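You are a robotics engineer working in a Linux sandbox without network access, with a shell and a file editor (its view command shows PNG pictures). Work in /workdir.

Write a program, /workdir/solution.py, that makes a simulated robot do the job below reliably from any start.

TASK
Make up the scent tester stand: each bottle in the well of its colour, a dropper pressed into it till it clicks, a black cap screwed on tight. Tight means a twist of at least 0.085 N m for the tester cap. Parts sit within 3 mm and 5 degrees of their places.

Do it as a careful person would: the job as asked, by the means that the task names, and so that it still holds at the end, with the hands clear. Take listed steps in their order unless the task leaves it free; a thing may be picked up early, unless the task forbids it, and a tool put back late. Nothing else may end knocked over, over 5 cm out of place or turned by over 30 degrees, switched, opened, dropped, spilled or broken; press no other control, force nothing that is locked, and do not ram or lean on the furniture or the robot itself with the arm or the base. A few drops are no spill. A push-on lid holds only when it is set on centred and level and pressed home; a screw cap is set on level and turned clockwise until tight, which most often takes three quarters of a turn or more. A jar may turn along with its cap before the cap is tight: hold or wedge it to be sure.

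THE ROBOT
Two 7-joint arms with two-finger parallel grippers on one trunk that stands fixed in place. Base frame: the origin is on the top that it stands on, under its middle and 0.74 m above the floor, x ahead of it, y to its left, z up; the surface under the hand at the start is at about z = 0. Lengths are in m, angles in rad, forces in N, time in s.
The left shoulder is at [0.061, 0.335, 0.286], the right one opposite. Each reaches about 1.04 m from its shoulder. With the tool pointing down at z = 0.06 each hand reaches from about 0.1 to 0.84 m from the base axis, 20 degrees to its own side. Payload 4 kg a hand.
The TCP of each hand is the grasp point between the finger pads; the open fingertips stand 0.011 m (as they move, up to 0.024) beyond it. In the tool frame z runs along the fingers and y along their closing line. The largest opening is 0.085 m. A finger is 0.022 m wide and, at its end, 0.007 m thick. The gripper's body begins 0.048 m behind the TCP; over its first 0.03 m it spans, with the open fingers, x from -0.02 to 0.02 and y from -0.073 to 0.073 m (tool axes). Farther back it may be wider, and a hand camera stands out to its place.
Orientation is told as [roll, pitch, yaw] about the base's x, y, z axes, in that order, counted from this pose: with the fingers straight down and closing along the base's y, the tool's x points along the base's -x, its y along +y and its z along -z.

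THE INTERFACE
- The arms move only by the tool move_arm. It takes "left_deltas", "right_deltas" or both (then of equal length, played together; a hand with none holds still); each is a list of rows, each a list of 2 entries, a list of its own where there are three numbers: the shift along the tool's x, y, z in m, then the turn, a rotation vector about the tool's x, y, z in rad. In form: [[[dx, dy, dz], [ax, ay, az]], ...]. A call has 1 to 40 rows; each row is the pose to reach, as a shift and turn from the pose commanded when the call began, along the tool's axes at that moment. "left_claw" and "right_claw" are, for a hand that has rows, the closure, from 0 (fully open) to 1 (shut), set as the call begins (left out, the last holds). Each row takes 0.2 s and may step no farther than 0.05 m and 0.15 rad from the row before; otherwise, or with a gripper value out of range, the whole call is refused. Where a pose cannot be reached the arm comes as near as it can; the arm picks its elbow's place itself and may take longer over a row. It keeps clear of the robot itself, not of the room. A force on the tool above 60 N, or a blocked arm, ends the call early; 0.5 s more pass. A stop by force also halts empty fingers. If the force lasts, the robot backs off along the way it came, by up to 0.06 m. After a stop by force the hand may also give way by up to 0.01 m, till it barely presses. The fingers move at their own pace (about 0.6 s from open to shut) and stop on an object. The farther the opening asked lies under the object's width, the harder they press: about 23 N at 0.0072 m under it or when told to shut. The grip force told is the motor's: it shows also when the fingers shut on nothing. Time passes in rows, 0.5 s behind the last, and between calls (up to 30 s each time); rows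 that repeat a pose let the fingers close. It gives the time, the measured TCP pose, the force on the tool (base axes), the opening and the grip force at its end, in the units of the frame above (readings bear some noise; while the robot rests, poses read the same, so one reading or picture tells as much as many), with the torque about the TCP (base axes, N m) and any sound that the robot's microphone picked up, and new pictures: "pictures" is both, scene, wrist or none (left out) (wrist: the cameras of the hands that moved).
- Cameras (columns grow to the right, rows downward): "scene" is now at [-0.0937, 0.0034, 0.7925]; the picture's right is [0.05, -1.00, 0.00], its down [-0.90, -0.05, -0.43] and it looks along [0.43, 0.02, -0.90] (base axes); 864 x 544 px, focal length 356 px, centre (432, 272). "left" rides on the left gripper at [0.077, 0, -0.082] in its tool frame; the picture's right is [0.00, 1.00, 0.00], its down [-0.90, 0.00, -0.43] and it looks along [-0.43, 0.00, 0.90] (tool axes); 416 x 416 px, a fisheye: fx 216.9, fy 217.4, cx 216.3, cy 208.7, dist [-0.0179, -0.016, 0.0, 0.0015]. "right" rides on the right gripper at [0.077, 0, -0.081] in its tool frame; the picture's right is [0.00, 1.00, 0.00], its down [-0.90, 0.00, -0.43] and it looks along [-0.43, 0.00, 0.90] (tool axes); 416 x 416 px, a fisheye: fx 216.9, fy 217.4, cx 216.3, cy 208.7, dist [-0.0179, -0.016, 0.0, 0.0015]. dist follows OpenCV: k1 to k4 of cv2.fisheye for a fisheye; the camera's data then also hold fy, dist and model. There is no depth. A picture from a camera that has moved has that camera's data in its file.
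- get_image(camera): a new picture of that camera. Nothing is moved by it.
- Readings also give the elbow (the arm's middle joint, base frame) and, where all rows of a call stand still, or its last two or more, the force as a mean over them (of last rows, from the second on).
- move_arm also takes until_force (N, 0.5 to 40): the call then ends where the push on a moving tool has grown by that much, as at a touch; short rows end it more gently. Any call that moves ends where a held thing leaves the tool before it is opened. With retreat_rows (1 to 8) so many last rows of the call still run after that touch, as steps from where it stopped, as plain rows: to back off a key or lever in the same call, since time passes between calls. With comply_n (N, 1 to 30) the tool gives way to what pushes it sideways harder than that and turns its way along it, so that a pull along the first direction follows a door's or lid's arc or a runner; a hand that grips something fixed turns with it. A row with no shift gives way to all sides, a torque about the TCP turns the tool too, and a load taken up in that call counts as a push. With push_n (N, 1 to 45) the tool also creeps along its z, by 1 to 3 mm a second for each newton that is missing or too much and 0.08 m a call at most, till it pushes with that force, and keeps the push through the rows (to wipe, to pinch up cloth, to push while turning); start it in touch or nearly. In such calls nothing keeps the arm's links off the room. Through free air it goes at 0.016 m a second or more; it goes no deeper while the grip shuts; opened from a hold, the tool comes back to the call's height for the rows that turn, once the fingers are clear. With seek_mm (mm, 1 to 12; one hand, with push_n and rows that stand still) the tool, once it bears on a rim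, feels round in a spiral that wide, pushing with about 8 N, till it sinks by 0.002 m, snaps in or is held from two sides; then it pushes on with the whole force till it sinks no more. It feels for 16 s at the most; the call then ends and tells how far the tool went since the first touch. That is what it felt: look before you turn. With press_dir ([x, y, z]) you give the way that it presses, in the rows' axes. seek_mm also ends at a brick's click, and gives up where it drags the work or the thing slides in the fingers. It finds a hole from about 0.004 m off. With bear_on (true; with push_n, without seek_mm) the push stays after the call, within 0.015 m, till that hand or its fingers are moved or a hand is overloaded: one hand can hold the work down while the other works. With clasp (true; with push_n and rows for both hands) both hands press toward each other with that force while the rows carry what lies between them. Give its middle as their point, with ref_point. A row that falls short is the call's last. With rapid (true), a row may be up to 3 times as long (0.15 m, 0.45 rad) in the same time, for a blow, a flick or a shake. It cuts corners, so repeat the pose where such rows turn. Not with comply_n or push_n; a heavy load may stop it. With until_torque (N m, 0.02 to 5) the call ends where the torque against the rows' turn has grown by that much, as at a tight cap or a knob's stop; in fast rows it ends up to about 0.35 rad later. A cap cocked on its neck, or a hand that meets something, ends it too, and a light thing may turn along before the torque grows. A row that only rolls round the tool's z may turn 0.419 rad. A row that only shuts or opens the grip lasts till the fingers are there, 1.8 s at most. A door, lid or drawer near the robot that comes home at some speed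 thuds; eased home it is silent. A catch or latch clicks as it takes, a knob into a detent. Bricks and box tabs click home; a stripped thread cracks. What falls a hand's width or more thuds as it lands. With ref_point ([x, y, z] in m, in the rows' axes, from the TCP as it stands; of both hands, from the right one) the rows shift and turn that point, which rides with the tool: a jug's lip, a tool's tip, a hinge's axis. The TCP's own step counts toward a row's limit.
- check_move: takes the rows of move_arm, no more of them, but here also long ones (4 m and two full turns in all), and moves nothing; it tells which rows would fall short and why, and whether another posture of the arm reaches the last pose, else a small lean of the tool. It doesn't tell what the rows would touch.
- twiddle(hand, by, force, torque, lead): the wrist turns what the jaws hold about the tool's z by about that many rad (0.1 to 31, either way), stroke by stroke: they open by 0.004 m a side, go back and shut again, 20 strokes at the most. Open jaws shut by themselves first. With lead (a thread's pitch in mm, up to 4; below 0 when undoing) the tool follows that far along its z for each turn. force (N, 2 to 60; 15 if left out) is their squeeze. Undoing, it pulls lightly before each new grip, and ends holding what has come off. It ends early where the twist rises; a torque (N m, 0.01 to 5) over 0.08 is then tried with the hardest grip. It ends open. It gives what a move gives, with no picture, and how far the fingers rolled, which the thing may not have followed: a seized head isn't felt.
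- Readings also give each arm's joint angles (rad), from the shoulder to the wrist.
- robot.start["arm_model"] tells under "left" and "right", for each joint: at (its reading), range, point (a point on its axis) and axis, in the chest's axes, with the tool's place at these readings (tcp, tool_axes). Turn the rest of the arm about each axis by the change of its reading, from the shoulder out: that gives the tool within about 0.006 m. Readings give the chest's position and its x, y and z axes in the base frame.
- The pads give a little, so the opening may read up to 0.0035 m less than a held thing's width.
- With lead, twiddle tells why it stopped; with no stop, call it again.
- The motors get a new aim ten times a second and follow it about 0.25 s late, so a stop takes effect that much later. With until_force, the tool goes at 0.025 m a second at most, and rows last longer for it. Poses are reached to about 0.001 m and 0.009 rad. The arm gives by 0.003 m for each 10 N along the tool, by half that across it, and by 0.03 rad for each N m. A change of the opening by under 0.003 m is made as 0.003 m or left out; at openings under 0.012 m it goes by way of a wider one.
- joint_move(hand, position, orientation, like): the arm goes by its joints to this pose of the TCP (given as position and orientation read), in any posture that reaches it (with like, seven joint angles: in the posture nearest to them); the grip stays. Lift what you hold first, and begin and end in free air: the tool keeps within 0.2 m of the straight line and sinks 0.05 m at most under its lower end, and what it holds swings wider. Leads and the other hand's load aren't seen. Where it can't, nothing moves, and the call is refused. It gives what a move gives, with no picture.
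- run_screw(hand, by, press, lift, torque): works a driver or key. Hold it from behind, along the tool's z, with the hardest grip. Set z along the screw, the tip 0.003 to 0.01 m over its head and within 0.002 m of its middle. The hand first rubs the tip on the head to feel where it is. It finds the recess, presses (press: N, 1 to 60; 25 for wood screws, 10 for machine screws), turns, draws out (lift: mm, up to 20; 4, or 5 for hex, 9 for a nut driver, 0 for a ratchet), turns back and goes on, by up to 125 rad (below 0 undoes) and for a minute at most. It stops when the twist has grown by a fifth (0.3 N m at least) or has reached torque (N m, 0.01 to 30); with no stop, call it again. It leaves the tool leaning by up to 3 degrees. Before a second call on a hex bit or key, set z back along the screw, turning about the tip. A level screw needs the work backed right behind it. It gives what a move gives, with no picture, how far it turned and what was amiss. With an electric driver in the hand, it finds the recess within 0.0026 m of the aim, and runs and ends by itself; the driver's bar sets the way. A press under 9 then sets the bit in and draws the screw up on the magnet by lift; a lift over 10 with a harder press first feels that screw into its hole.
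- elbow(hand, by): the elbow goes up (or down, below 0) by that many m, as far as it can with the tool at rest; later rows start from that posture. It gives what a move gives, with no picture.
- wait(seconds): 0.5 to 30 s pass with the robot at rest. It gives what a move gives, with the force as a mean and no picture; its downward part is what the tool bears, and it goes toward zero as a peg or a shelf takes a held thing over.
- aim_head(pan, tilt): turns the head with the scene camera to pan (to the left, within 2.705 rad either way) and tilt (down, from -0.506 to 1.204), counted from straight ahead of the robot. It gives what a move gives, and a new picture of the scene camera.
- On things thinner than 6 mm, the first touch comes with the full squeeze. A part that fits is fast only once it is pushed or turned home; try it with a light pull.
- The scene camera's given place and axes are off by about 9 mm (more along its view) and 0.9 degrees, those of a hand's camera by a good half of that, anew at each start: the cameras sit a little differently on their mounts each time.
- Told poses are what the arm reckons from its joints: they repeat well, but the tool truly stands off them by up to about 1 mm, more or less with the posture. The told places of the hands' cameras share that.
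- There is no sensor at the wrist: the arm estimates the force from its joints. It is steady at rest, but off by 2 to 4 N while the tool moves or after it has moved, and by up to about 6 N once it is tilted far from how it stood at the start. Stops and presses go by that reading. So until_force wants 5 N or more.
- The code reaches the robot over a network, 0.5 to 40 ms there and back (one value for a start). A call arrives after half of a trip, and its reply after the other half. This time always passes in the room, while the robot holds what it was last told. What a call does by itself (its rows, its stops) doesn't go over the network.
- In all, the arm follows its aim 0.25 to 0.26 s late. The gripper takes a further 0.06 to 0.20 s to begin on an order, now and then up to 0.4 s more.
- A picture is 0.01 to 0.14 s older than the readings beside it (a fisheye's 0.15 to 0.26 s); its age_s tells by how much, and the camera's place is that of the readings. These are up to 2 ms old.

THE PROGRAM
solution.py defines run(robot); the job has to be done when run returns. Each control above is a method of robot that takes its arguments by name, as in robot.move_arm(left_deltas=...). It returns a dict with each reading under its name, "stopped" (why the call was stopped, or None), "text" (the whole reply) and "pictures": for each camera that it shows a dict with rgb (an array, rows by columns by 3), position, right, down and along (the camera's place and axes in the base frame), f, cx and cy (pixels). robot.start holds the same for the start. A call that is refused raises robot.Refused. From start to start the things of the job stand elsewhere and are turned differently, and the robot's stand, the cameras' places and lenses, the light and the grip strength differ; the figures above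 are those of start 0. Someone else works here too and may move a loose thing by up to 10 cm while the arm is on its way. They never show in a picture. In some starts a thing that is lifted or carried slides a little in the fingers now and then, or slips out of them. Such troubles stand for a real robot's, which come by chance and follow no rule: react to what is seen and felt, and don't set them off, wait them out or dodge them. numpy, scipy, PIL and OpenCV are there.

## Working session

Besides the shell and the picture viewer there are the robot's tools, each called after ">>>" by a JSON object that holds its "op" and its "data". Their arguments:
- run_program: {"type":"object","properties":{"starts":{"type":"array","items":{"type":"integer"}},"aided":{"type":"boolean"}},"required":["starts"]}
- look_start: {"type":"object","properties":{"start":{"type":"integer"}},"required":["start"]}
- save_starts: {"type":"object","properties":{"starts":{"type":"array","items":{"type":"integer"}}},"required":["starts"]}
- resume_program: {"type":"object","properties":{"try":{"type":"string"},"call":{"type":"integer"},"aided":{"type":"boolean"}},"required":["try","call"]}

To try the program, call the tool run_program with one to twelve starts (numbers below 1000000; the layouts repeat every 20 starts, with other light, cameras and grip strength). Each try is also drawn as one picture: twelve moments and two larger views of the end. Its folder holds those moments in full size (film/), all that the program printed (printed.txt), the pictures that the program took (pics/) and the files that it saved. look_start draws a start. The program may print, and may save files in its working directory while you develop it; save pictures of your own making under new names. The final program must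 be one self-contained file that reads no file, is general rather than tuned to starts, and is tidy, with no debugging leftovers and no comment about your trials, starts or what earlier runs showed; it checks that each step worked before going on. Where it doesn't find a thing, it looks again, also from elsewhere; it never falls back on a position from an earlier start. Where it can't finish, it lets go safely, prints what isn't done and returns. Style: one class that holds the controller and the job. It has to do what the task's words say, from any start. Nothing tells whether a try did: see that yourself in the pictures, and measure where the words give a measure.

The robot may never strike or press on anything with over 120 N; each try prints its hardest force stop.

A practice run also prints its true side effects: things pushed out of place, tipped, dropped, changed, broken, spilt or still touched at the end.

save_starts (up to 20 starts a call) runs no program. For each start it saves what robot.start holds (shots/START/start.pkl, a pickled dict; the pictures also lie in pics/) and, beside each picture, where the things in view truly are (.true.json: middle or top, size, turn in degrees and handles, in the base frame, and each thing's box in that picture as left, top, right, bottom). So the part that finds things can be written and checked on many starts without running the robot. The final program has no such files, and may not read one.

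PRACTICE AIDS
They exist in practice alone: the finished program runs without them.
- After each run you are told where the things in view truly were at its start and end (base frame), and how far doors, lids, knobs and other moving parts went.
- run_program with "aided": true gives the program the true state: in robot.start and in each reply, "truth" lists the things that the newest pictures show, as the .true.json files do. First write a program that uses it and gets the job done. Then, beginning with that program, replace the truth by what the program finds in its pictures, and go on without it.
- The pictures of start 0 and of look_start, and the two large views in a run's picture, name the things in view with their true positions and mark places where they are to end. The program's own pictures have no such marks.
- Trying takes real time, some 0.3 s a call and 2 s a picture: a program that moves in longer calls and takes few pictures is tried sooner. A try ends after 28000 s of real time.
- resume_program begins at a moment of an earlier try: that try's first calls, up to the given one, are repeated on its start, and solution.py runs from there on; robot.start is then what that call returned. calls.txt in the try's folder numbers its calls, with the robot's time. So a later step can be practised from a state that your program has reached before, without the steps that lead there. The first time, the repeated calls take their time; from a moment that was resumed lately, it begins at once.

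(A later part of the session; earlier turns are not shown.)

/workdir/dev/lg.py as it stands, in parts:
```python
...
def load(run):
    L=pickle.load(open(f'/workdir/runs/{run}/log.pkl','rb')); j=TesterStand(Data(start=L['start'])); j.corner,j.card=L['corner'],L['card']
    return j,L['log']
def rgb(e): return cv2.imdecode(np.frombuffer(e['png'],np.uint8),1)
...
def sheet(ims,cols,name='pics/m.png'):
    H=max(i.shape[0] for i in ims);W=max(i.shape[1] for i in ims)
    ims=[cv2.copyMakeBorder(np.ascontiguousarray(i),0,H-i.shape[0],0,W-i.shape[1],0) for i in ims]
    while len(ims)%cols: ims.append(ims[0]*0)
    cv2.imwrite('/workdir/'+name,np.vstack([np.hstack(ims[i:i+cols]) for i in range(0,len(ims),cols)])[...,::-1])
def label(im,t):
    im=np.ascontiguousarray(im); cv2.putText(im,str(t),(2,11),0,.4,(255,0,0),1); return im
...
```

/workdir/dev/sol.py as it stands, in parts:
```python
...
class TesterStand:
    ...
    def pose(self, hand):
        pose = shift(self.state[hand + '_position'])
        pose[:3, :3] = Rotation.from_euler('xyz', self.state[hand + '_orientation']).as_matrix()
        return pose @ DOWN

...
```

>>> {"op": "run_program", "data": {"starts": [0,1,10,11,12,13,14,15,16,17,18,19], "aided": true}}

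```text
start 0: the program ran to its end; ended at 1810 s after 1118 calls; force stops 0; side effects: none; picture: runs/014_start0/film.png
truly, at the start (base frame, m): tester stand middle [0.199, 0.154, 0.015], turned 72.0 degrees; jasmine tester middle [0.344, 0.215, 0.037], turned 87.0 degrees; orange tester middle [0.385, 0.534, 0.037], turned -83.0 degrees; apple tester middle [0.351, 0.302, 0.037], turned 179.0 degrees; peony tester middle [0.231, 0.422, 0.037], turned 94.0 degrees; sandalwood tester middle [0.363, 0.152, 0.037], turned 107.0 degrees; dropper insert middle [0.197, -0.182, 0.007], turned -173.0 degrees; tester cap middle [0.369, -0.206, 0.013], turned 95.0 degrees; dropper insert middle [0.449, 0.041, 0.008], turned 9.0 degrees; tester cap middle [0.222, -0.044, 0.013], turned 119.0 degrees; dropper insert middle [0.415, -0.206, 0.008], turned -78.0 degrees; tester cap middle [0.434, 0.182, 0.013], turned 57.0 degrees; dropper insert middle [0.507, -0.242, 0.007], turned -85.0 degrees; tester cap middle [0.288, -0.346, 0.013], turned -150.0 degrees; dropper insert middle [0.271, -0.197, 0.008], turned 128.0 degrees; tester cap middle [0.565, -0.131, 0.013], turned 80.0 degrees
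truly, at the end (base frame, m): tester stand middle [0.199, 0.154, 0.015], turned 72.0 degrees; jasmine tester middle [0.159, 0.049, 0.049], turned 74.0 degrees; orange tester middle [0.177, 0.102, 0.049], turned 73.0 degrees; apple tester middle [0.212, 0.129, 0.067], turned 173.0 degrees; peony tester middle [0.212, 0.208, 0.049], turned 73.0 degrees; sandalwood tester middle [0.23, 0.262, 0.049], turned -107.0 degrees; dropper insert middle [0.177, 0.102, 0.091], turned -94.0 degrees; tester cap middle [0.177, 0.102, 0.09], turned 45.0 degrees; tester cap middle [0.23, 0.262, 0.09], turned 45.0 degrees; dropper insert middle [0.389, 0.069, 0.008], turned 98.0 degrees; tester cap middle [0.212, 0.208, 0.09], turned 43.0 degrees; tester cap middle [0.288, -0.346, 0.013], turned -150.0 degrees; tester cap middle [0.159, 0.049, 0.09], turned 68.0 degrees
Setback at 504 s: the dropper did not click
Setback at 526 s: the dropper did not click
Setback at 574 s: the dropper does not go into its place
Setback at 675 s: the grip on the dropper is 0.0 mm wide
Setback at 852 s: the dropper does not go into its place
Setback at 868 s: the dropper did not click
Setback at 885 s: the dropper did not click
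Setback at 918 s: the dropper cannot be seen from the left hand
Setback at 987 s: the dropper did not click
Setback at 1004 s: the dropper did not click
Setback at 1014 s: the dropper does not go into its place
Setback at 1069 s: it found no way there; nothing moved
Setback at 1101 s: the dropper did not click
Setback at 1118 s: the dropper did not click
Setback at 1199 s: the dropper does not go into its place
Setback at 1209 s: the dropper does not go into its place
Setback at 1226 s: the dropper did not click
Setback at 1513 s: it found no way there; nothing moved
Not done: well 3 lacks its dropper, cap.
END t 1810.4 level [3, 3, 1, 3, 3] pics 191

start 1: the program ran to its end; ended at 1789 s after 956 calls; force stops 0; side effects: none; picture: runs/014_start1/film.png
truly, at the start (base frame, m): tester stand middle [0.305, 0.031, 0.015], turned -64.0 degrees; jasmine tester middle [0.532, 0.36, 0.037], turned 3.0 degrees; orange tester middle [0.453, -0.02, 0.037], turned 59.0 degrees; apple tester middle [0.07, 0.23, 0.037], turned -173.0 degrees; peony tester middle [0.454, 0.051, 0.037], turned 25.0 degrees; sandalwood tester middle [0.202, 0.351, 0.037], turned -134.0 degrees; dropper insert middle [0.23, -0.284, 0.007], turned 107.0 degrees; tester cap middle [0.489, -0.192, 0.013], turned 59.0 degrees; dropper insert middle [0.466, -0.118, 0.007], turned -100.0 degrees; tester cap middle [0.152, -0.324, 0.013], turned 154.0 degrees; dropper insert middle [0.514, -0.37, 0.007], turned -88.0 degrees; tester cap middle [0.394, -0.161, 0.013], turned 111.0 degrees; dropper insert middle [0.513, -0.427, 0.007], turned -45.0 degrees; tester cap middle [0.265, -0.206, 0.013], turned -91.0 degrees; dropper insert middle [0.384, -0.224, 0.007],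 turned -20.0 degrees; tester cap middle [0.342, -0.373, 0.013], turned 107.0 degrees
truly, at the end (base frame, m): tester stand middle [0.305, 0.031, 0.015], turned -64.0 degrees; jasmine tester middle [0.26, 0.134, 0.049], turned -153.0 degrees; orange tester middle [0.285, 0.083, 0.049], turned 27.0 degrees; apple tester middle [0.31, 0.033, 0.049], turned 27.0 degrees; peony tester middle [0.335, -0.017, 0.049], turned 27.0 degrees; sandalwood tester middle [0.359, -0.067, 0.049], turned -154.0 degrees; tester cap middle [0.31, 0.033, 0.09], turned -4.0 degrees; tester cap middle [0.26, 0.134, 0.09], turned 42.0 degrees; tester cap middle [0.359, -0.067, 0.09], turned 36.0 degrees; tester cap middle [0.335, -0.017, 0.09], turned 27.0 degrees; dropper insert middle [0.26, 0.134, 0.091], turned -138.0 degrees; tester cap middle [0.285, 0.083, 0.09], turned 10.0 degrees
Setback at 662 s: no hand got over a dropper
Setback at 737 s: no hand got over a dropper
Setback at 796 s: no hand got over a dropper
Setback at 825 s: the grip on the dropper is 0.0 mm wide
Setback at 1092 s: the cap did not get tight
Setback at 1270 s: the cap does not go into its place
END t 1789.4 level [3, 3, 3, 3, 3] pics 172

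start 10: the program ran to its end; ended at 1489 s after 815 calls; force stops 0; side effects: none; picture: runs/014_start10/film.png
truly, at the start (base frame, m): tester stand middle [0.303, 0.067, 0.015], turned 45.0 degrees; jasmine tester middle [0.113, 0.047, 0.037], turned 132.0 degrees; orange tester middle [0.478, 0.316, 0.037], turned -135.0 degrees; apple tester middle [0.282, 0.314, 0.037], turned -144.0 degrees; peony tester middle [0.244, 0.402, 0.037], turned 102.0 degrees; sandalwood tester middle [0.342, 0.462, 0.037], turned 52.0 degrees; dropper insert middle [0.421, -0.293, 0.007], turned 64.0 degrees; tester cap middle [0.352, -0.112, 0.013], turned -57.0 degrees; dropper insert middle [0.114, -0.116, 0.007], turned -3.0 degrees; tester cap middle [0.504, -0.263, 0.013], turned -6.0 degrees; dropper insert middle [0.443, -0.341, 0.007], turned -137.0 degrees; tester cap middle [0.492, -0.206, 0.013], turned -11.0 degrees; dropper insert middle [0.178, -0.239, 0.007], turned -112.0 degrees; tester cap middle [0.364, -0.256, 0.013], turned 178.0 degrees; dropper insert middle [0.279, -0.362, 0.007], turned -99.0 degrees; tester cap middle [0.047, -0.122, 0.013], turned 47.0 degrees
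truly, at the end (base frame, m): tester stand middle [0.303, 0.066, 0.015], turned 44.0 degrees; jasmine tester middle [0.22, -0.008, 0.049], turned 134.0 degrees; orange tester middle [0.26, 0.031, 0.049], turned 45.0 degrees; apple tester middle [0.299, 0.07, 0.049], turned -135.0 degrees; peony tester middle [0.34, 0.109, 0.049], turned 46.0 degrees; sandalwood tester middle [0.38, 0.149, 0.049], turned -45.0 degrees; tester cap middle [0.26, 0.031, 0.09], turned 89.0 degrees; dropper insert middle [0.22, -0.008, 0.091], turned -178.0 degrees; tester cap middle [0.34, 0.109, 0.09], turned 107.0 degrees; tester cap middle [0.22, -0.008, 0.09], turned 89.0 degrees; tester cap middle [0.38, 0.149, 0.09], turned 48.0 degrees; tester cap middle [0.299, 0.07, 0.09], turned 15.0 degrees
Setback at 791 s: the cap did not get tight
END t 1489.0 level [3, 3, 3, 3, 3] pics 141

start 11: the program ran to its end; ended at 1495 s after 787 calls; force stops 0; side effects: none; picture: runs/014_start11/film.png
truly, at the start (base frame, m): tester stand middle [0.295, 0.133, 0.015], turned -173.0 degrees; jasmine tester middle [0.371, 0.424, 0.037], turned -120.0 degrees; orange tester middle [0.274, 0.291, 0.037], turned -69.0 degrees; apple tester middle [0.339, 0.278, 0.037], turned 14.0 degrees; peony tester middle [0.537, 0.348, 0.037], turned 169.0 degrees; sandalwood tester middle [0.146, 0.486, 0.037], turned -179.0 degrees; dropper insert middle [0.192, -0.181, 0.007], turned -40.0 degrees; tester cap middle [0.246, 0.034, 0.013], turned -159.0 degrees; dropper insert middle [0.338, -0.384, 0.007], turned -73.0 degrees; tester cap middle [0.458, -0.003, 0.013], turned 177.0 degrees; dropper insert middle [0.412, -0.237, 0.007], turned -98.0 degrees; tester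 cap middle [0.203, -0.223, 0.013], turned 94.0 degrees; dropper insert middle [0.312, 0.017, 0.007], turned -7.0 degrees; tester cap middle [0.429, -0.073, 0.013], turned 133.0 degrees; dropper insert middle [0.221, -0.082, 0.007], turned 79.0 degrees; tester cap middle [0.499, -0.094, 0.013], turned 3.0 degrees
truly, at the end (base frame, m): tester stand middle [0.295, 0.133, 0.015], turned -173.0 degrees; jasmine tester middle [0.407, 0.14, 0.049], turned 96.0 degrees; orange tester middle [0.351, 0.134, 0.049], turned -83.0 degrees; apple tester middle [0.295, 0.128, 0.049], turned 6.0 degrees; peony tester middle [0.24, 0.122, 0.049], turned 97.0 degrees; sandalwood tester middle [0.184, 0.115, 0.049], turned 97.0 degrees; tester cap middle [0.184, 0.115, 0.09], turned 61.0 degrees; tester cap middle [0.407, 0.14, 0.09], turned 6.0 degrees; tester cap middle [0.351, 0.134, 0.09], turned 39.0 degrees; tester cap middle [0.295, 0.128, 0.09], turned 38.0 degrees; tester cap middle [0.24, 0.122, 0.09], turned 18.0 degrees
Setback at 848 s: the cap did not get tight
END t 1494.8 level [3, 3, 3, 3, 3] pics 136

start 12: the program ran to its end; ended at 1241 s after 710 calls; force stops 0; side effects: none; picture: runs/014_start12/film.png
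truly, at the start (base frame, m): tester stand middle [0.468, 0.244, 0.015], turned -99.0 degrees; jasmine tester middle [0.251, 0.161, 0.037], turned -44.0 degrees; orange tester middle [0.348, 0.364, 0.037], turned 142.0 degrees; apple tester middle [0.285, 0.464, 0.037], turned -28.0 degrees; peony tester middle [0.248, 0.243, 0.037], turned 84.0 degrees; sandalwood tester middle [0.415, 0.465, 0.037], turned -166.0 degrees; dropper insert middle [0.312, -0.386, 0.007], turned -128.0 degrees; tester cap middle [0.536, -0.201, 0.013], turned 164.0 degrees; dropper insert middle [0.311, 0.017, 0.007], turned -151.0 degrees; tester cap middle [0.276, -0.092, 0.013], turned -87.0 degrees; dropper insert middle [0.49, -0.391, 0.007], turned -89.0 degrees; tester cap middle [0.069, -0.103, 0.013], turned 147.0 degrees; dropper insert middle [0.346, 0.063, 0.007], turned -90.0 degrees; tester cap middle [0.236, -0.003, 0.013], turned 140.0 degrees; dropper insert middle [0.514, -0.053, 0.007], turned -89.0 degrees; tester cap middle [0.163, -0.286, 0.013], turned 2.0 degrees
truly, at the end (base frame, m): tester stand middle [0.468, 0.244, 0.015], turned -99.0 degrees; jasmine tester middle [0.49, 0.354, 0.049], turned 83.0 degrees; orange tester middle [0.482, 0.299, 0.049], turned 81.0 degrees; apple tester middle [0.473, 0.243, 0.049], turned -9.0 degrees; peony tester middle [0.464, 0.188, 0.049], turned 82.0 degrees; sandalwood tester middle [0.456, 0.133, 0.049], turned 82.0 degrees; tester cap middle [0.482, 0.299, 0.09], turned 142.0 degrees; tester cap middle [0.49, 0.354, 0.09], turned 145.0 degrees; tester cap middle [0.456, 0.133, 0.09], turned 22.0 degrees; tester cap middle [0.473, 0.243, 0.09], turned 110.0 degrees; tester cap middle [0.464, 0.188, 0.09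], turned 21.0 degrees
END t 1241.2 level [3, 3, 3, 3, 3] pics 129

start 13: the program ran to its end; ended at 1334 s after 759 calls; force stops 0; side effects: none; picture: runs/014_start13/film.png
truly, at the start (base frame, m): tester stand middle [0.278, 0.157, 0.015], turned 18.0 degrees; jasmine tester middle [0.426, 0.3, 0.037], turned -38.0 degrees; orange tester middle [0.397, 0.362, 0.037], turned -1.0 degrees; apple tester middle [0.191, 0.314, 0.037], turned -33.0 degrees; peony tester middle [0.325, 0.306, 0.037], turned 111.0 degrees; sandalwood tester middle [0.222, 0.43, 0.037], turned -27.0 degrees; dropper insert middle [0.509, -0.105, 0.008], turned -166.0 degrees; tester cap middle [0.276, -0.003, 0.013], turned -152.0 degrees; dropper insert middle [0.258, -0.244, 0.007], turned 26.0 degrees; tester cap middle [0.402, -0.298, 0.013], turned 23.0 degrees; dropper insert middle [0.387, -0.117, 0.007], turned -35.0 degrees; tester cap middle [0.476, -0.246, 0.013], turned -80.0 degrees; dropper insert middle [0.413, -0.239, 0.007], turned 25.0 degrees; tester cap middle [0.437, -0.019, 0.013], turned 83.0 degrees; dropper insert middle [0.341, -0.283, 0.007], turned -94.0 degrees; tester cap middle [0.352, -0.059, 0.013], turned 113.0 degrees
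truly, at the end (base frame, m): tester stand middle [0.278, 0.157, 0.015], turned 18.0 degrees; jasmine tester middle [0.17, 0.127, 0.049], turned 20.0 degrees; orange tester middle [0.223, 0.145, 0.049], turned -72.0 degrees; apple tester middle [0.277, 0.161, 0.049], turned 19.0 degrees; peony tester middle [0.33, 0.179, 0.049], turned -161.0 degrees; sandalwood tester middle [0.383, 0.196, 0.049], turned -70.0 degrees; tester cap middle [0.17, 0.127, 0.09], turned 51.0 degrees; dropper insert middle [0.223, 0.145, 0.091], turned -177.0 degrees; tester cap middle [0.223, 0.145, 0.09], turned 78.0 degrees; tester cap middle [0.277, 0.161, 0.09], turned 111.0 degrees; tester cap middle [0.383, 0.196, 0.09], turned 21.0 degrees; tester cap middle [0.33, 0.179, 0.09], turned 17.0 degrees
END t 1333.7 level [3, 3, 3, 3, 3] pics 130

start 14: the program ran to its end; ended at 1503 s after 820 calls; force stops 0; side effects: none; picture: runs/014_start14/film.png
truly, at the start (base frame, m): tester stand middle [0.356, 0.207, 0.015], turned 51.0 degrees; jasmine tester middle [0.549, 0.463, 0.037], turned -128.0 degrees; orange tester middle [0.515, 0.302, 0.037], turned 7.0 degrees; apple tester middle [0.446, 0.548, 0.037], turned -162.0 degrees; peony tester middle [0.472, 0.416, 0.037], turned 16.0 degrees; sandalwood tester middle [0.134, 0.483, 0.037], turned -162.0 degrees; dropper insert middle [0.147, -0.23, 0.007], turned -178.0 degrees; tester cap middle [0.305, -0.15, 0.013], turned -49.0 degrees; dropper insert middle [0.164, -0.07, 0.007], turned -164.0 degrees; tester cap middle [0.233, -0.119, 0.013], turned 1.0 degrees; dropper insert middle [0.192, 0.19, 0.007], turned 37.0 degrees; tester cap middle [0.171, -0.162, 0.013], turned 113.0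 degrees; dropper insert middle [0.406, 0.015, 0.007], turned -72.0 degrees; tester cap middle [0.185, 0.001, 0.013], turned -18.0 degrees; dropper insert middle [0.441, -0.219, 0.007], turned -50.0 degrees; tester cap middle [0.365, -0.282, 0.013], turned 12.0 degrees
truly, at the end (base frame, m): tester stand middle [0.356, 0.208, 0.015], turned 51.0 degrees; jasmine tester middle [0.282, 0.124, 0.049], turned 141.0 degrees; orange tester middle [0.317, 0.167, 0.049], turned 53.0 degrees; apple tester middle [0.352, 0.211, 0.049], turned -127.0 degrees; peony tester middle [0.387, 0.255, 0.049], turned -39.0 degrees; sandalwood tester middle [0.422, 0.298, 0.049], turned -128.0 degrees; tester cap middle [0.282, 0.124, 0.09], turned 22.0 degrees; tester cap middle [0.352, 0.211, 0.09], turned 38.0 degrees; tester cap middle [0.387, 0.255, 0.09], turned 9.0 degrees; tester cap middle [0.317, 0.167, 0.09], turned 136.0 degrees; dropper insert middle [0.387, 0.255, 0.091], turned -85.0 degrees; tester cap middle [0.422, 0.298, 0.09], turned -140.0 degrees
Setback at 859 s: the cap did not get tight
END t 1503.1 level [3, 3, 3, 3, 3] pics 138

start 15: the program ran to its end; ended at 3283 s after 2038 calls; force stops 0; side effects: none; picture: runs/014_start15/film.png
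truly, at the start (base frame, m): tester stand middle [0.261, 0.231, 0.015], turned -178.0 degrees; jasmine tester middle [0.154, 0.325, 0.037], turned 121.0 degrees; orange tester middle [0.305, 0.435, 0.037], turned 79.0 degrees; apple tester middle [0.311, -0.068, 0.037], turned -171.0 degrees; peony tester middle [0.517, 0.335, 0.037], turned 168.0 degrees; sandalwood tester middle [0.452, 0.303, 0.037], turned 114.0 degrees; dropper insert middle [0.397, -0.092, 0.007], turned 100.0 degrees; tester cap middle [0.385, 0.054, 0.013], turned -154.0 degrees; dropper insert middle [0.17, -0.207, 0.007], turned -94.0 degrees; tester cap middle [0.454, -0.256, 0.013], turned 21.0 degrees; dropper insert middle [0.577, -0.274, 0.007], turned -111.0 degrees; tester cap middle [0.473, -0.05, 0.013], turned -147.0 degrees; dropper insert middle [0.257, -0.226, 0.007], turned 163.0 degrees; tester cap middle [0.296, 0.024, 0.013], turned 100.0 degrees; dropper insert middle [0.214, -0.122, 0.007], turned -3.0 degrees; tester cap middle [0.285, -0.277, 0.013], turned 109.0 degrees
truly, at the end (base frame, m): tester stand middle [0.263, 0.23, 0.015], turned -178.0 degrees; jasmine tester middle [0.375, 0.23, 0.049], turned 92.0 degrees; orange tester middle [0.319, 0.228, 0.049], turned 93.0 degrees; apple tester middle [0.266, 0.223, 0.051], turned 92.0 degrees; peony tester middle [0.222, 0.226, 0.053], turned -178.0 degrees; sandalwood tester middle [0.151, 0.221, 0.049], turned -88.0 degrees; tester cap middle [0.178, 0.24, 0.043], turned -178.0 degrees; dropper insert middle [0.319, 0.228, 0.091], turned -14.0 degrees; tester cap middle [0.151, 0.221, 0.09], turned -105.0 degrees; dropper insert middle [0.27, 0.219, 0.093], turned -134.0 degrees; tester cap middle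 [0.151, 0.258, 0.043], turned 66.0 degrees; dropper insert middle [0.375, 0.23, 0.091], turned 139.0 degrees; tester cap middle [0.247, 0.231, 0.087], turned 157.0 degrees; tester cap middle [0.179, 0.202, 0.043], turned 3.0 degrees
Setback at 232 s: it found no way there; nothing moved
Setback at 852 s: the cap did not get tight
Setback at 853 s: the cap slipped out of the right hand
Setback at 1050 s: the cap slipped out of the right hand
Setback at 1246 s: the cap slipped out of the right hand
Setback at 1442 s: the cap slipped out of the right hand
Setback at 1632 s: the cap slipped out of the right hand
Setback at 1823 s: the cap slipped out of the right hand
Setback at 2016 s: the cap slipped out of the right hand
Setback at 2443 s: the cap slipped out of the right hand
Setback at 2534 s: no cap was found
Setback at 2621 s: no cap was found
Setback at 2706 s: no cap was found
Setback at 2786 s: no cap was found
Setback at 2880 s: no cap was found
Setback at 2963 s: no cap was found
Setback at 3045 s: no cap was found
Setback at 3120 s: no cap was found
Setback at 3277 s: no cap was found
Not done: well 1 lacks its cap.
Not done: well 2 lacks its cap.
Not done: well 3 lacks its cap.
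Not done: well 4 lacks its cap.
END t 3283.1 level [2, 2, 2, 2, 3] pics 330

start 16: the program ran to its end; ended at 1422 s after 793 calls; force stops 0; side effects: none; picture: runs/014_start16/film.png
truly, at the start (base frame, m): tester stand middle [0.29, 0.234, 0.015], turned -179.0 degrees; jasmine tester middle [0.426, 0.373, 0.037], turned 164.0 degrees; orange tester middle [0.368, 0.374, 0.037], turned -54.0 degrees; apple tester middle [0.479, 0.377, 0.037], turned -7.0 degrees; peony tester middle [0.201, 0.459, 0.037], turned -49.0 degrees; sandalwood tester middle [0.218, 0.361, 0.037], turned 19.0 degrees; dropper insert middle [0.421, -0.087, 0.007], turned 175.0 degrees; tester cap middle [0.338, 0.079, 0.013], turned -92.0 degrees; dropper insert middle [0.505, -0.034, 0.007], turned 108.0 degrees; tester cap middle [0.358, -0.3, 0.013], turned 92.0 degrees; dropper insert middle [0.236, -0.108, 0.007], turned -56.0 degrees; tester cap middle [0.411, -0.033, 0.013], turned -126.0 degrees; dropper insert middle [0.254, -0.413, 0.008], turned 70.0 degrees; tester cap middle [0.18, -0.282, 0.013], turned 59.0 degrees; dropper insert middle [0.447, 0.017, 0.008], turned 7.0 degrees; tester cap middle [0.286, -0.019, 0.013], turned -47.0 degrees
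truly, at the end (base frame, m): tester stand middle [0.29, 0.234, 0.015], turned -179.0 degrees; jasmine tester middle [0.402, 0.23, 0.049], turned 3.0 degrees; orange tester middle [0.346, 0.229, 0.049], turned -89.0 degrees; apple tester middle [0.289, 0.229, 0.049], turned 1.0 degrees; peony tester middle [0.233, 0.228, 0.049], turned -89.0 degrees; sandalwood tester middle [0.178, 0.227, 0.049], turned 92.0 degrees; tester cap middle [0.178, 0.227, 0.09], turned 115.0 degrees; tester cap middle [0.346, 0.229, 0.09], turned 30.0 degrees; tester cap middle [0.233, 0.228, 0.09], turned 33.0 degrees; tester cap middle [0.289, 0.229, 0.09], turned 46.0 degrees; tester cap middle [0.402, 0.23, 0.09], turned -176.0 degrees
END t 1421.7 level [3, 3, 3, 3, 3] pics 135

start 17: the program ran to its end; ended at 1554 s after 845 calls; force stops 0; side effects: none; picture: runs/014_start17/film.png
truly, at the start (base frame, m): tester stand middle [0.334, 0.055, 0.015], turned -90.0 degrees; jasmine tester middle [0.403, 0.396, 0.037], turned -32.0 degrees; orange tester middle [0.196, 0.068, 0.037], turned 70.0 degrees; apple tester middle [0.409, 0.256, 0.037], turned -138.0 degrees; peony tester middle [0.314, 0.339, 0.037], turned 151.0 degrees; sandalwood tester middle [0.19, 0.127, 0.037], turned -111.0 degrees; dropper insert middle [0.194, 0.012, 0.007], turned 159.0 degrees; tester cap middle [0.163, -0.319, 0.013], turned -86.0 degrees; dropper insert middle [0.417, 0.195, 0.007], turned -100.0 degrees; tester cap middle [0.419, -0.265, 0.013], turned 25.0 degrees; dropper insert middle [0.192, -0.095, 0.007], turned -80.0 degrees; tester cap middle [0.436, -0.097, 0.013], turned -113.0 degrees; dropper insert middle [0.482, 0.049, 0.007], turned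 148.0 degrees; tester cap middle [0.471, -0.408, 0.013], turned 158.0 degrees; dropper insert middle [0.425, 0.109, 0.007], turned 87.0 degrees; tester cap middle [0.519, -0.113, 0.013], turned 133.0 degrees
truly, at the end (base frame, m): tester stand middle [0.334, 0.055, 0.015], turned -89.0 degrees; jasmine tester middle [0.338, 0.167, 0.049], turned -90.0 degrees; orange tester middle [0.338, 0.111, 0.049], turned -179.0 degrees; apple tester middle [0.339, 0.055, 0.049], turned 92.0 degrees; peony tester middle [0.339, -0.001, 0.049], turned -179.0 degrees; sandalwood tester middle [0.339, -0.057, 0.049], turned -178.0 degrees; tester cap middle [0.338, 0.111, 0.09], turned 13.0 degrees; tester cap middle [0.339, -0.001, 0.09], turned 91.0 degrees; tester cap middle [0.338, 0.167, 0.09], turned 88.0 degrees; dropper insert middle [0.338, 0.111, 0.091], turned -134.0 degrees; tester cap middle [0.339, 0.055, 0.09], turned 93.0 degrees; tester cap middle [0.339, -0.057, 0.09], turned 76.0 degrees
Setback at 505 s: the dropper did not click
Setback at 906 s: the cap did not get tight
END t 1554.3 level [3, 3, 3, 3, 3] pics 143

start 18: the program ran to its end; ended at 1335 s after 757 calls; force stops 0; side effects: none; picture: runs/014_start18/film.png
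truly, at the start (base frame, m): tester stand middle [0.326, 0.018, 0.015], turned -87.0 degrees; jasmine tester middle [0.499, -0.048, 0.037], turned 82.0 degrees; orange tester middle [0.192, -0.002, 0.037], turned -165.0 degrees; apple tester middle [0.334, 0.248, 0.037], turned 24.0 degrees; peony tester middle [0.455, 0.187, 0.037], turned -29.0 degrees; sandalwood tester middle [0.181, 0.223, 0.037], turned 94.0 degrees; dropper insert middle [0.2, -0.133, 0.007], turned 159.0 degrees; tester cap middle [0.216, -0.336, 0.013], turned -125.0 degrees; dropper insert middle [0.211, -0.18, 0.007], turned 84.0 degrees; tester cap middle [0.103, -0.046, 0.013], turned 59.0 degrees; dropper insert middle [0.486, -0.135, 0.007], turned 42.0 degrees; tester cap middle [0.598, -0.405, 0.013], turned -2.0 degrees; dropper insert middle [0.362, -0.324, 0.007], turned -54.0 degrees; tester cap middle [0.136, -0.286, 0.013], turned 3.0 degrees; dropper insert middle [0.422, 0.003, 0.008], turned -95.0 degrees; tester cap middle [0.413, -0.144, 0.013], turned 165.0 degrees
truly, at the end (base frame, m): tester stand middle [0.326, 0.018, 0.015], turned -87.0 degrees; jasmine tester middle [0.327, 0.13, 0.049], turned -177.0 degrees; orange tester middle [0.329, 0.074, 0.049], turned -86.0 degrees; apple tester middle [0.331, 0.018, 0.049], turned 3.0 degrees; peony tester middle [0.334, -0.038, 0.049], turned 3.0 degrees; sandalwood tester middle [0.337, -0.094, 0.049], turned -177.0 degrees; tester cap middle [0.337, -0.094, 0.09], turned 5.0 degrees; tester cap middle [0.329, 0.074, 0.09], turned 46.0 degrees; tester cap middle [0.331, 0.018, 0.09], turned 94.0 degrees; tester cap middle [0.334, -0.038, 0.09], turned -11.0 degrees; tester cap middle [0.327, 0.13, 0.09],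 turned 91.0 degrees
END t 1334.5 level [3, 3, 3, 3, 3] pics 131

start 19: the program ran to its end; ended at 1334 s after 811 calls; force stops 1, the hardest at 60 N; side effects: st orange is still touched; st cap2 is still touched; picture: runs/014_start19/film.png
truly, at the start (base frame, m): tester stand middle [0.258, -0.045, 0.015], turned 176.0 degrees; jasmine tester middle [0.249, 0.481, 0.037], turned 29.0 degrees; orange tester middle [0.391, 0.112, 0.037], turned 176.0 degrees; apple tester middle [0.21, 0.065, 0.037], turned 139.0 degrees; peony tester middle [0.238, 0.229, 0.037], turned 127.0 degrees; sandalwood tester middle [0.282, 0.112, 0.037], turned -173.0 degrees; dropper insert middle [0.464, -0.26, 0.007], turned 38.0 degrees; tester cap middle [0.192, 0.132, 0.013], turned -139.0 degrees; dropper insert middle [0.369, -0.334, 0.007], turned -96.0 degrees; tester cap middle [0.201, -0.292, 0.013], turned -75.0 degrees; dropper insert middle [0.302, -0.265, 0.007], turned -45.0 degrees; tester cap middle [0.28, 0.059, 0.013], turned -100.0 degrees; dropper insert middle [0.378, -0.226, 0.007], turned -92.0 degrees; tester cap middle [0.428, -0.204, 0.013], turned 55.0 degrees; dropper insert middle [0.137, 0.079, 0.007], turned 155.0 degrees; tester cap middle [0.038, -0.194, 0.013], turned 88.0 degrees
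truly, at the end (base frame, m): tester stand middle [0.249, -0.05, 0.015], turned 178.0 degrees; jasmine tester middle [0.361, -0.058, 0.049], turned -3.0 degrees; orange tester middle [0.258, 0.088, 0.037], turned 7.0 degrees; apple tester middle [0.249, -0.054, 0.049], turned 88.0 degrees; peony tester middle [0.193, -0.052, 0.049], turned 88.0 degrees; sandalwood tester middle [0.137, -0.052, 0.049], turned 178.0 degrees; tester cap middle [0.361, -0.058, 0.09], turned 88.0 degrees; dropper insert middle [0.193, -0.052, 0.091], turned -135.0 degrees; tester cap middle [0.201, -0.292, 0.013], turned -75.0 degrees; tester cap middle [0.258, 0.088, 0.08], turned -151.0 degrees; dropper insert middle [0.137, -0.052, 0.091], turned -140.0 degrees; tester cap middle [0.249, -0.054, 0.09], turned 27.0 degrees; tester cap middle [0.038, -0.194, 0.013], turned 88.0 degrees; dropper board middle [0.28, -0.165, 0.007], turned 0.0 degrees; leaflet middle [0.563, 0.059, 0.133], turned -89.0 degrees
Setback at 772 s: the cap did not get tight
Setback at 817 s: the cap does not go into its place
Setback at 866 s: the cap does not go into its place
Setback at 1198 s: the left hand fell short: None
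Setback at 1203 s: the left hand fell short: None
Setback at 1239 s: the cap does not go into its place
Setback at 1256 s: the left hand fell short: None
Setback at 1262 s: the left hand fell short: stopped in row 4 (left hand): the force on the tool passed its limit at 60 N (the readings are from after the stop); the commanded pose is now the measured one
Setback at 1268 s: the left hand fell short: None
Setback at 1275 s: the left hand fell short: None
Setback at 1282 s: the left hand fell short: None
Setback at 1288 s: the left hand fell short: None
Setback at 1294 s: the left hand fell short: None
Setback at 1301 s: the left hand fell short: None
Setback at 1308 s: the left hand fell short: None
Setback at 1314 s: the left hand fell short: None
Setback at 1320 s: the left hand fell short: None
Setback at 1327 s: the left hand fell short: None
END t 1333.8 level [3, 2, 3, 2, 2] pics 141
```

```bash
cd /workdir/runs; cat > ../dev/tr.sh <<'E'
#!/bin/bash
# tr.sh run from to [width]
awk -v a=$2 -v b=$3 '$1>=a && $1<=b' /workdir/runs/$1/trace.txt | grep -v "swing<\|PLAN" | sed -E 's/ q \[[^]]*\]//; s/<advance|<insert|<lower<lower//g; s/the commanded pose.*//; s/stopped in row/row/; s/the force on the tool changed by as much as was asked/force/; s/ +/ /g' | cut -c1-${4:-200}
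E
chmod +x ../dev/tr.sh; ../dev/tr.sh 014_start0 470 600
```

```text
 470.8 glide<sink<lower r dt 1.0 [0.1929, 0.1519, 0.1217] w 0.0128 F [-2.1, -0.9, 0.2] {'until_force': 7.0} ['row 1 (right hand): force; 
 471.8 glide r dt 1.0 [0.1946, 0.1527, 0.1265] w 0.0128 F [-1.3, -0.6, 0.0] 
 472.9 glide<sink<lower r dt 1.1 [0.1959, 0.1521, 0.1222] w 0.0128 F [-1.6, 0.0, 1.4] {'until_force': 7.0} ['row 1 (right hand): force; 
 474.0 glide<sink<lower r dt 1.1 [0.196, 0.1525, 0.1222] w 0.0128 F [0.1, -1.0, 0.9] {'until_force': 7.0} ['row 1 (right hand): force; 
 474.9 glide r dt 0.9 [0.1948, 0.1501, 0.1261] w 0.0128 F [-0.2, -0.1, -0.7] 
 476.1 glide<sink<lower r dt 1.2 [0.1955, 0.1506, 0.1221] w 0.0128 F [-2.3, 0.0, 0.6] {'until_force': 7.0} ['row 1 (right hand): force; 
 477.1 glide<sink<lower r dt 1.0 [0.1956, 0.1504, 0.1221] w 0.0128 F [-1.8, -0.8, 0.2] {'until_force': 7.0} ['row 1 (right hand): force; 
 478.0 glide r dt 0.9 [0.1925, 0.1532, 0.1262] w 0.0125 F [-1.3, -1.0, -1.7] 
 479.1 glide<sink<lower r dt 1.1 [0.1926, 0.1531, 0.1217] w 0.0125 F [-1.8, -1.2, 0.6] {'until_force': 7.0} ['row 1 (right hand): force; 
 480.1 glide<sink<lower r dt 1.0 [0.1927, 0.1534, 0.1215] w 0.0125 F [-1.1, -1.0, -1.3] {'until_force': 7.0} ['row 1 (right hand): force; 
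 497.3 press r dt 17.2 [0.1946, 0.1599, 0.1161] w 0.0125 F [-1.3, -2.6, 8.5] {'push_n': 10.0, 'seek_mm': 5.0} ['the right tool went since the first touch: [0.0021, 0.0063, -0.0049]']
 497.3 LOWERED dropper height 1.3
 499.4 press<click_in r dt 2.1 [0.1951, 0.1611, 0.1156] w 0.0125 F [-1.8, -4.2, 19.3] {'push_n': 18.0} 
 501.6 press<click_in r dt 2.2 [0.195, 0.1615, 0.1153] w 0.0125 F [-1.3, -3.9, 22.5] {'push_n': 24.0} 
 503.7 press<click_in r dt 2.1 [0.1953, 0.1621, 0.1152] w 0.0125 F [-2.3, -6.8, 33.1] {'push_n': 32.0} 
 503.7 SETBACK RuntimeError('the dropper did not click') ['advance', 'insert', 'insert', 'click_in']
 504.6 glide<rise<recover r dt 0.9 [0.1942, 0.1597, 0.161] w 0.0125 F [-0.5, -0.4, -1.9] 
 508.0 LOOK 66 right line_up
 508.0 HELD right dropper 1 change [-0.0, 0.0, 0.0] err [-1.1, 0.1, -1.9] tilt 0.3 19
 509.2 glide<reach<go_on r dt 1.2 [0.1941, 0.1551, 0.1499] w 0.0125 F [-1.7, -0.3, -0.8] 
 510.2 LOOK 67 right line_up
 510.2 HELD right dropper 1 change [0.0, 0.0, 0.0] err [-1.1, 0.7, -2.3] tilt 0.3 20
 511.2 glide<reach<go_on r dt 1.0 [0.194, 0.1549, 0.1497] w 0.0125 F [-1.2, -0.8, 0.9] 
 511.2 AIM dropper dropper insert well 2 miss [0.8, -1.9] tilt 20
 513.3 glide<sink<lower r dt 2.1 [0.194, 0.1555, 0.1194] w 0.0125 F [-1.0, 0.3, -0.3] {'until_force': 7.0} ['row 2 (right hand): force; 
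 514.3 glide<sink<lower r dt 1.0 [0.1941, 0.156, 0.1194] w 0.0125 F [-1.6, -0.4, -0.4] {'until_force': 7.0} ['row 1 (right hand): force; 
 515.3 glide r dt 1.0 [0.1946, 0.1516, 0.1229] w 0.0125 F [-0.7, 0.0, 0.1] 
 516.3 glide<sink<lower r dt 1.0 [0.1942, 0.1529, 0.1201] w 0.0125 F [-0.7, -0.9, 1.3] {'until_force': 7.0} ['row 1 (right hand): force; 
 517.4 glide<sink<lower r dt 1.1 [0.1941, 0.153, 0.1201] w 0.0125 F [-1.4, 0.4, -0.3] {'until_force': 7.0} ['row 1 (right hand): force; 
 518.3 glide r dt 0.9 [0.194, 0.1559, 0.1239] w 0.0125 F [0.1, -0.5, -0.4] 
 519.5 glide<sink<lower r dt 1.2 [0.1938, 0.1566, 0.1189] w 0.0125 F [-0.8, -0.4, 0.7] {'until_force': 7.0} ['row 1 (right hand): force; 
 519.5 LOWERED dropper height 4.1
 521.6 press<click_in r dt 2.1 [0.1933, 0.1594, 0.1151] w 0.0125 F [-2.3, -1.8, 18.1] {'push_n': 18.0} 
 523.8 press<click_in r dt 2.2 [0.1934, 0.1596, 0.1149] w 0.0125 F [-2.7, -2.4, 23.2] {'push_n': 24.0} 
 525.9 press<click_in r dt 2.1 [0.1937, 0.1599, 0.1146] w 0.0125 F [-3.2, -5.4, 30.6] {'push_n': 32.0} 
 525.9 SETBACK RuntimeError('the dropper did not click') ['advance', 'insert', 'insert', 'click_in']
 526.8 glide<rise<recover r dt 0.9 [0.194, 0.1571, 0.1614] w 0.0125 F [-0.9, -0.9, -0.9] 
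 531.6 LOOK 68 right line_up
 531.6 HELD right dropper 1 change [0.0, -0.0, 0.0] err [-1.2, 0.4, -2.8] tilt 0.2 14
 532.8 glide<reach<go_on r dt 1.2 [0.1945, 0.155, 0.1491] w 0.0125 F [-0.5, -0.3, 0.3] 
 533.8 LOOK 69 right line_up
 533.8 HELD right dropper 1 change [0.0, -0.0, 0.0] err [-0.8, 0.3, -2.1] tilt 0.2 15
 534.8 glide<reach<go_on r dt 1.0 [0.1932, 0.1557, 0.1487] w 0.0125 F [0.2, 0.1, -0.1] 
 534.8 AIM dropper dropper insert well 2 miss [-5.6, 11.4] tilt 15
 536.5 glide<sink<lower r dt 1.7 [0.1932, 0.1559, 0.131] w 0.0125 F [-1.0, 0.3, 0.2] {'until_force': 7.0} ['row 2 (right hand): force; 
 537.6 glide<sink<lower r dt 1.1 [0.1933, 0.1558, 0.1309] w 0.0125 F [-0.8, -0.4, 0.0] {'until_force': 7.0} ['row 1 (right hand): force; 
 538.5 glide r dt 0.9 [0.193, 0.1529, 0.1345] w 0.0125 F [-0.4, -1.0, -1.0] 
 539.8 glide<sink<lower r dt 1.3 [0.1929, 0.1551, 0.1312] w 0.0125 F [-0.9, 0.4, -0.7] {'until_force': 7.0} ['row 1 (right hand): force; 
 540.9 glide<sink<lower r dt 1.1 [0.1926, 0.1542, 0.1314] w 0.0125 F [-0.8, 0.5, 0.6] {'until_force': 7.0} ['row 1 (right hand): force; 
 541.8 glide r dt 0.9 [0.1954, 0.156, 0.1345] w 0.0125 F [-0.9, -1.6, -0.4] 
 542.9 glide<sink<lower r dt 1.1 [0.1951, 0.1559, 0.1309] w 0.0125 F [-1.3, 0.0, 0.3] {'until_force': 7.0} ['row 1 (right hand): force; 
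 544.0 glide<sink<lower r dt 1.1 [0.1945, 0.1565, 0.1305] w 0.0125 F [-1.1, 0.5, -0.2] {'until_force': 7.0} ['row 1 (right hand): force; 
 544.9 glide r dt 0.9 [0.1924, 0.1548, 0.134] w 0.0125 F [-1.1, 0.1, -0.7] 
 546.0 glide<sink<lower r dt 1.1 [0.1923, 0.1554, 0.1309] w 0.0125 F [-2.0, 0.3, 0.6] {'until_force': 7.0} ['row 1 (right hand): force; 
 547.0 glide<sink<lower r dt 1.0 [0.1917, 0.156, 0.1306] w 0.0125 F [-0.2, 0.0, 0.0] {'until_force': 7.0} ['row 1 (right hand): force; 
 548.0 glide r dt 1.0 [0.1953, 0.1533, 0.1344] w 0.0125 F [-1.0, -0.4, -1.0] 
 549.1 glide<sink<lower r dt 1.1 [0.1953, 0.1541, 0.1314] w 0.0125 F [-1.2, -1.6, 0.1] {'until_force': 7.0} ['row 1 (right hand): force; 
 550.2 glide<sink<lower r dt 1.1 [0.1957, 0.1544, 0.1313] w 0.0125 F [-0.7, -0.9, 0.2] {'until_force': 7.0} ['row 1 (right hand): force; 
 551.1 glide r dt 0.9 [0.1938, 0.1527, 0.1349] w 0.0125 F [0.5, -0.4, -1.3] 
 552.2 glide<sink<lower r dt 1.1 [0.1936, 0.1534, 0.1317] w 0.0125 F [-1.8, -0.8, 1.4] {'until_force': 7.0} ['row 1 (right hand): force; 
 553.3 glide<sink<lower r dt 1.1 [0.1939, 0.1532, 0.1316] w 0.0125 F [-1.7, 2.0, 2.7] {'until_force': 7.0} ['row 1 (right hand): force; 
 554.2 glide r dt 0.9 [0.1935, 0.1564, 0.1352] w 0.0125 F [0.6, -0.9, 0.3] 
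 555.5 glide<sink<lower r dt 1.3 [0.1929, 0.1572, 0.1304] w 0.0125 F [-0.4, -0.2, 0.0] {'until_force': 7.0} ['row 1 (right hand): force; 
 556.6 glide<sink<lower r dt 1.1 [0.1927, 0.157, 0.128] w 0.0125 F [-1.6, -0.8, 0.6] {'until_force': 7.0} ['row 1 (right hand): force; 
 573.8 press r dt 17.2 [0.1919, 0.1529, 0.1284] w 0.0125 F [-0.4, 1.1, 7.2] {'push_n': 10.0, 'seek_mm': 5.0} ['the right tool went since the first touch: [-0.0011, -0.0043, 0.0006]']
 573.8 LOWERED dropper height 13.6
 573.8 SETBACK RuntimeError('the dropper does not go into its place') ['advance', 'insert', 'insert', 'lower', 'lower']
 574.7 glide<rise<recover r dt 0.9 [0.191, 0.1507, 0.1762] w 0.0125 F [-1.2, -0.6, -0.5] 
 582.4 LOOK 70 right set_down
 584.2 glide<reach<set_down r dt 1.8 [0.4261, 0.0746, 0.0484] w 0.0125 F [-0.5, -2.2, 1.9] 
 585.6 glide<set_down r dt 1.4 [0.4258, 0.0733, 0.0291] w 0.0125 F [-0.6, -1.9, 1.3] {'until_force': 7.0} 
 586.5 set_opening<let_go<set_down r dt 0.9 [0.4257, 0.0733, 0.029] w 0.0275 F [-0.7, -1.8, 1.4] 
 588.0 glide<reach<set_down r dt 1.5 [0.4264, 0.0735, 0.1794] w 0.0275 F [0.0, -1.8, -0.1] 
 589.1 LOOK 71 right set_down
 594.9 LOOK 72 right close_in
 597.3 glide<reach<go_on r dt 2.4 [0.5165, -0.2336, 0.0621] w 0.0275 F [-1.5, -0.8, 0.3] 
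 598.3 LOOK 73 right close_in
```

```bash
cd /workdir/runs; ../dev/tr.sh 014_start0 440 471 | grep -v "set_open"; cd ../dev; export OMP_NUM_THREADS=1; python3 - <<'E'
from lg import *
j,L=load('014_start0')
for i in range(60,71):
    e=L[i]; print(i,e['tag'],[(t['name'][:6],t['centre'],t['tilt'],t['yaw']) for t in e['truth'] if 'apple' in t['name'] or ('insert' in t['name'] and t['centre'][2]>.1)])
def crop(i,s=3):
    im=rgb(L[i])[150:330,126:306]; return label(cv2.resize(im,None,fx=s*.72,fy=s*.72,interpolation=cv2.INTER_CUBIC),i)
sheet([crop(i) for i in (64,65,66,67,68,69)],3)
E
```

```text
 442.7 glide<reach<hand_over l dt 0.9 [0.3897, 0.1543, 0.2143] w 0.028 F [2.0, -2.7, -1.4] 
 443.7 LOOK 62 right hand_over
 445.0 LOOK 63 left hand_over
 445.0 HELD right dropper 2 change [0.3, 0.0, -0.1] err [0.9, -0.2, 0.4] tilt 45.0 41
 454.5 LOOK 64 right line_up
 454.5 HELD right dropper 1 change [0.0, 0.0, 0.1] err [0.5, 0.6, 0.3] tilt 0.3 4
 455.7 glide<reach<go_on r dt 1.2 [0.1937, 0.1553, 0.149] w 0.0128 F [-1.3, -1.5, -0.3] 
 456.7 LOOK 65 right line_up
 456.7 HELD right dropper 1 change [0.0, -0.0, -0.1] err [-0.3, 0.3, 0.9] tilt 0.4 4
 457.7 glide<reach<go_on r dt 1.0 [0.1935, 0.1552, 0.1488] w 0.0128 F [-1.0, -1.7, 0.8] 
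 457.7 SPOIL dropper [0.4, -3.0, 0.0]
 458.4 glide<line_up r dt 0.7 [0.1946, 0.1519, 0.1484] w 0.0128 F [0.1, -0.9, 0.7] 
 458.4 AIM dropper dropper insert well 2 miss [1.6, -3.2] tilt 4
 460.6 glide<sink<lower r dt 2.2 [0.1944, 0.1522, 0.1219] w 0.0128 F [-1.9, -0.4, 1.4] {'until_force': 7.0} ['row 2 (right hand): force; 
 461.6 glide<sink<lower r dt 1.0 [0.1944, 0.1522, 0.1219] w 0.0128 F [-1.0, -0.2, 1.0] {'until_force': 7.0} ['row 1 (right hand): force; 
 462.5 glide r dt 0.9 [0.1932, 0.1495, 0.1261] w 0.0128 F [-2.1, -0.5, -0.3] 
 463.6 glide<sink<lower r dt 1.1 [0.1935, 0.1499, 0.1223] w 0.0128 F [-0.8, -0.6, 0.0] {'until_force': 7.0} ['row 1 (right hand): force; 
 464.6 glide<sink<lower r dt 1.0 [0.1937, 0.1503, 0.1222] w 0.0128 F [-1.3, -0.6, -1.0] {'until_force': 7.0} ['row 1 (right hand): force; 
 465.6 glide r dt 1.0 [0.1948, 0.1536, 0.1266] w 0.0128 F [-2.0, -0.8, -0.8] 
 466.8 glide<sink<lower r dt 1.2 [0.1944, 0.1537, 0.122] w 0.0128 F [-0.8, -1.5, -0.1] {'until_force': 7.0} ['row 1 (right hand): force; 
 467.8 glide<sink<lower r dt 1.0 [0.1943, 0.1534, 0.1221] w 0.0128 F [-1.5, -0.2, 1.1] {'until_force': 7.0} ['row 1 (right hand): force; 
 468.7 glide r dt 0.9 [0.1928, 0.1507, 0.1257] w 0.0128 F [-1.1, -0.1, 0.5] 
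 469.8 glide<sink<lower r dt 1.1 [0.1929, 0.1514, 0.122] w 0.0125 F [-0.7, -1.4, 0.3] {'until_force': 7.0} ['row 1 (right hand): force; 
 470.8 glide<sink<lower r dt 1.0 [0.1929, 0.1519, 0.1217] w 0.0128 F [-2.1, -0.9, 0.2] {'until_force': 7.0} ['row 1 (right hand): force; 
60 hand_over [('apple ', [0.193, 0.155, 0.049], 0, 162.0), ('droppe', [0.39, 0.079, 0.165], 43, 110.0)]
61 hand_over [('apple ', [0.193, 0.155, 0.049], 0, 162.0), ('droppe', [0.39, 0.079, 0.165], 43, 110.0)]
62 hand_over [('apple ', [0.193, 0.155, 0.049], 0, 162.0), ('droppe', [0.39, 0.08, 0.165], 41, 109.0)]
63 hand_over [('apple ', [0.193, 0.155, 0.049], 0, 162.0), ('droppe', [0.39, 0.08, 0.165], 41, 109.0)]
64 line_up [('apple ', [0.193, 0.155, 0.049], 0, 162.0), ('droppe', [0.195, 0.155, 0.156], 4, 177.0)]
65 line_up [('apple ', [0.193, 0.155, 0.049], 0, 162.0), ('droppe', [0.194, 0.155, 0.124], 4, 177.0)]
66 line_up [('apple ', [0.194, 0.156, 0.049], 0, 162.0), ('droppe', [0.194, 0.154, 0.158], 19, -154.0)]
67 line_up [('apple ', [0.194, 0.156, 0.049], 0, 162.0), ('droppe', [0.195, 0.154, 0.127], 20, -154.0)]
68 line_up [('apple ', [0.199, 0.143, 0.067], 0, 163.0), ('droppe', [0.193, 0.154, 0.159], 14, 147.0)]
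69 line_up [('apple ', [0.199, 0.143, 0.067], 0, 163.0), ('droppe', [0.194, 0.154, 0.127], 15, 146.0)]
70 set_down [('apple ', [0.201, 0.139, 0.067], 0, 165.0), ('droppe', [0.439, 0.062, 0.167], 40, 56.0)]
```

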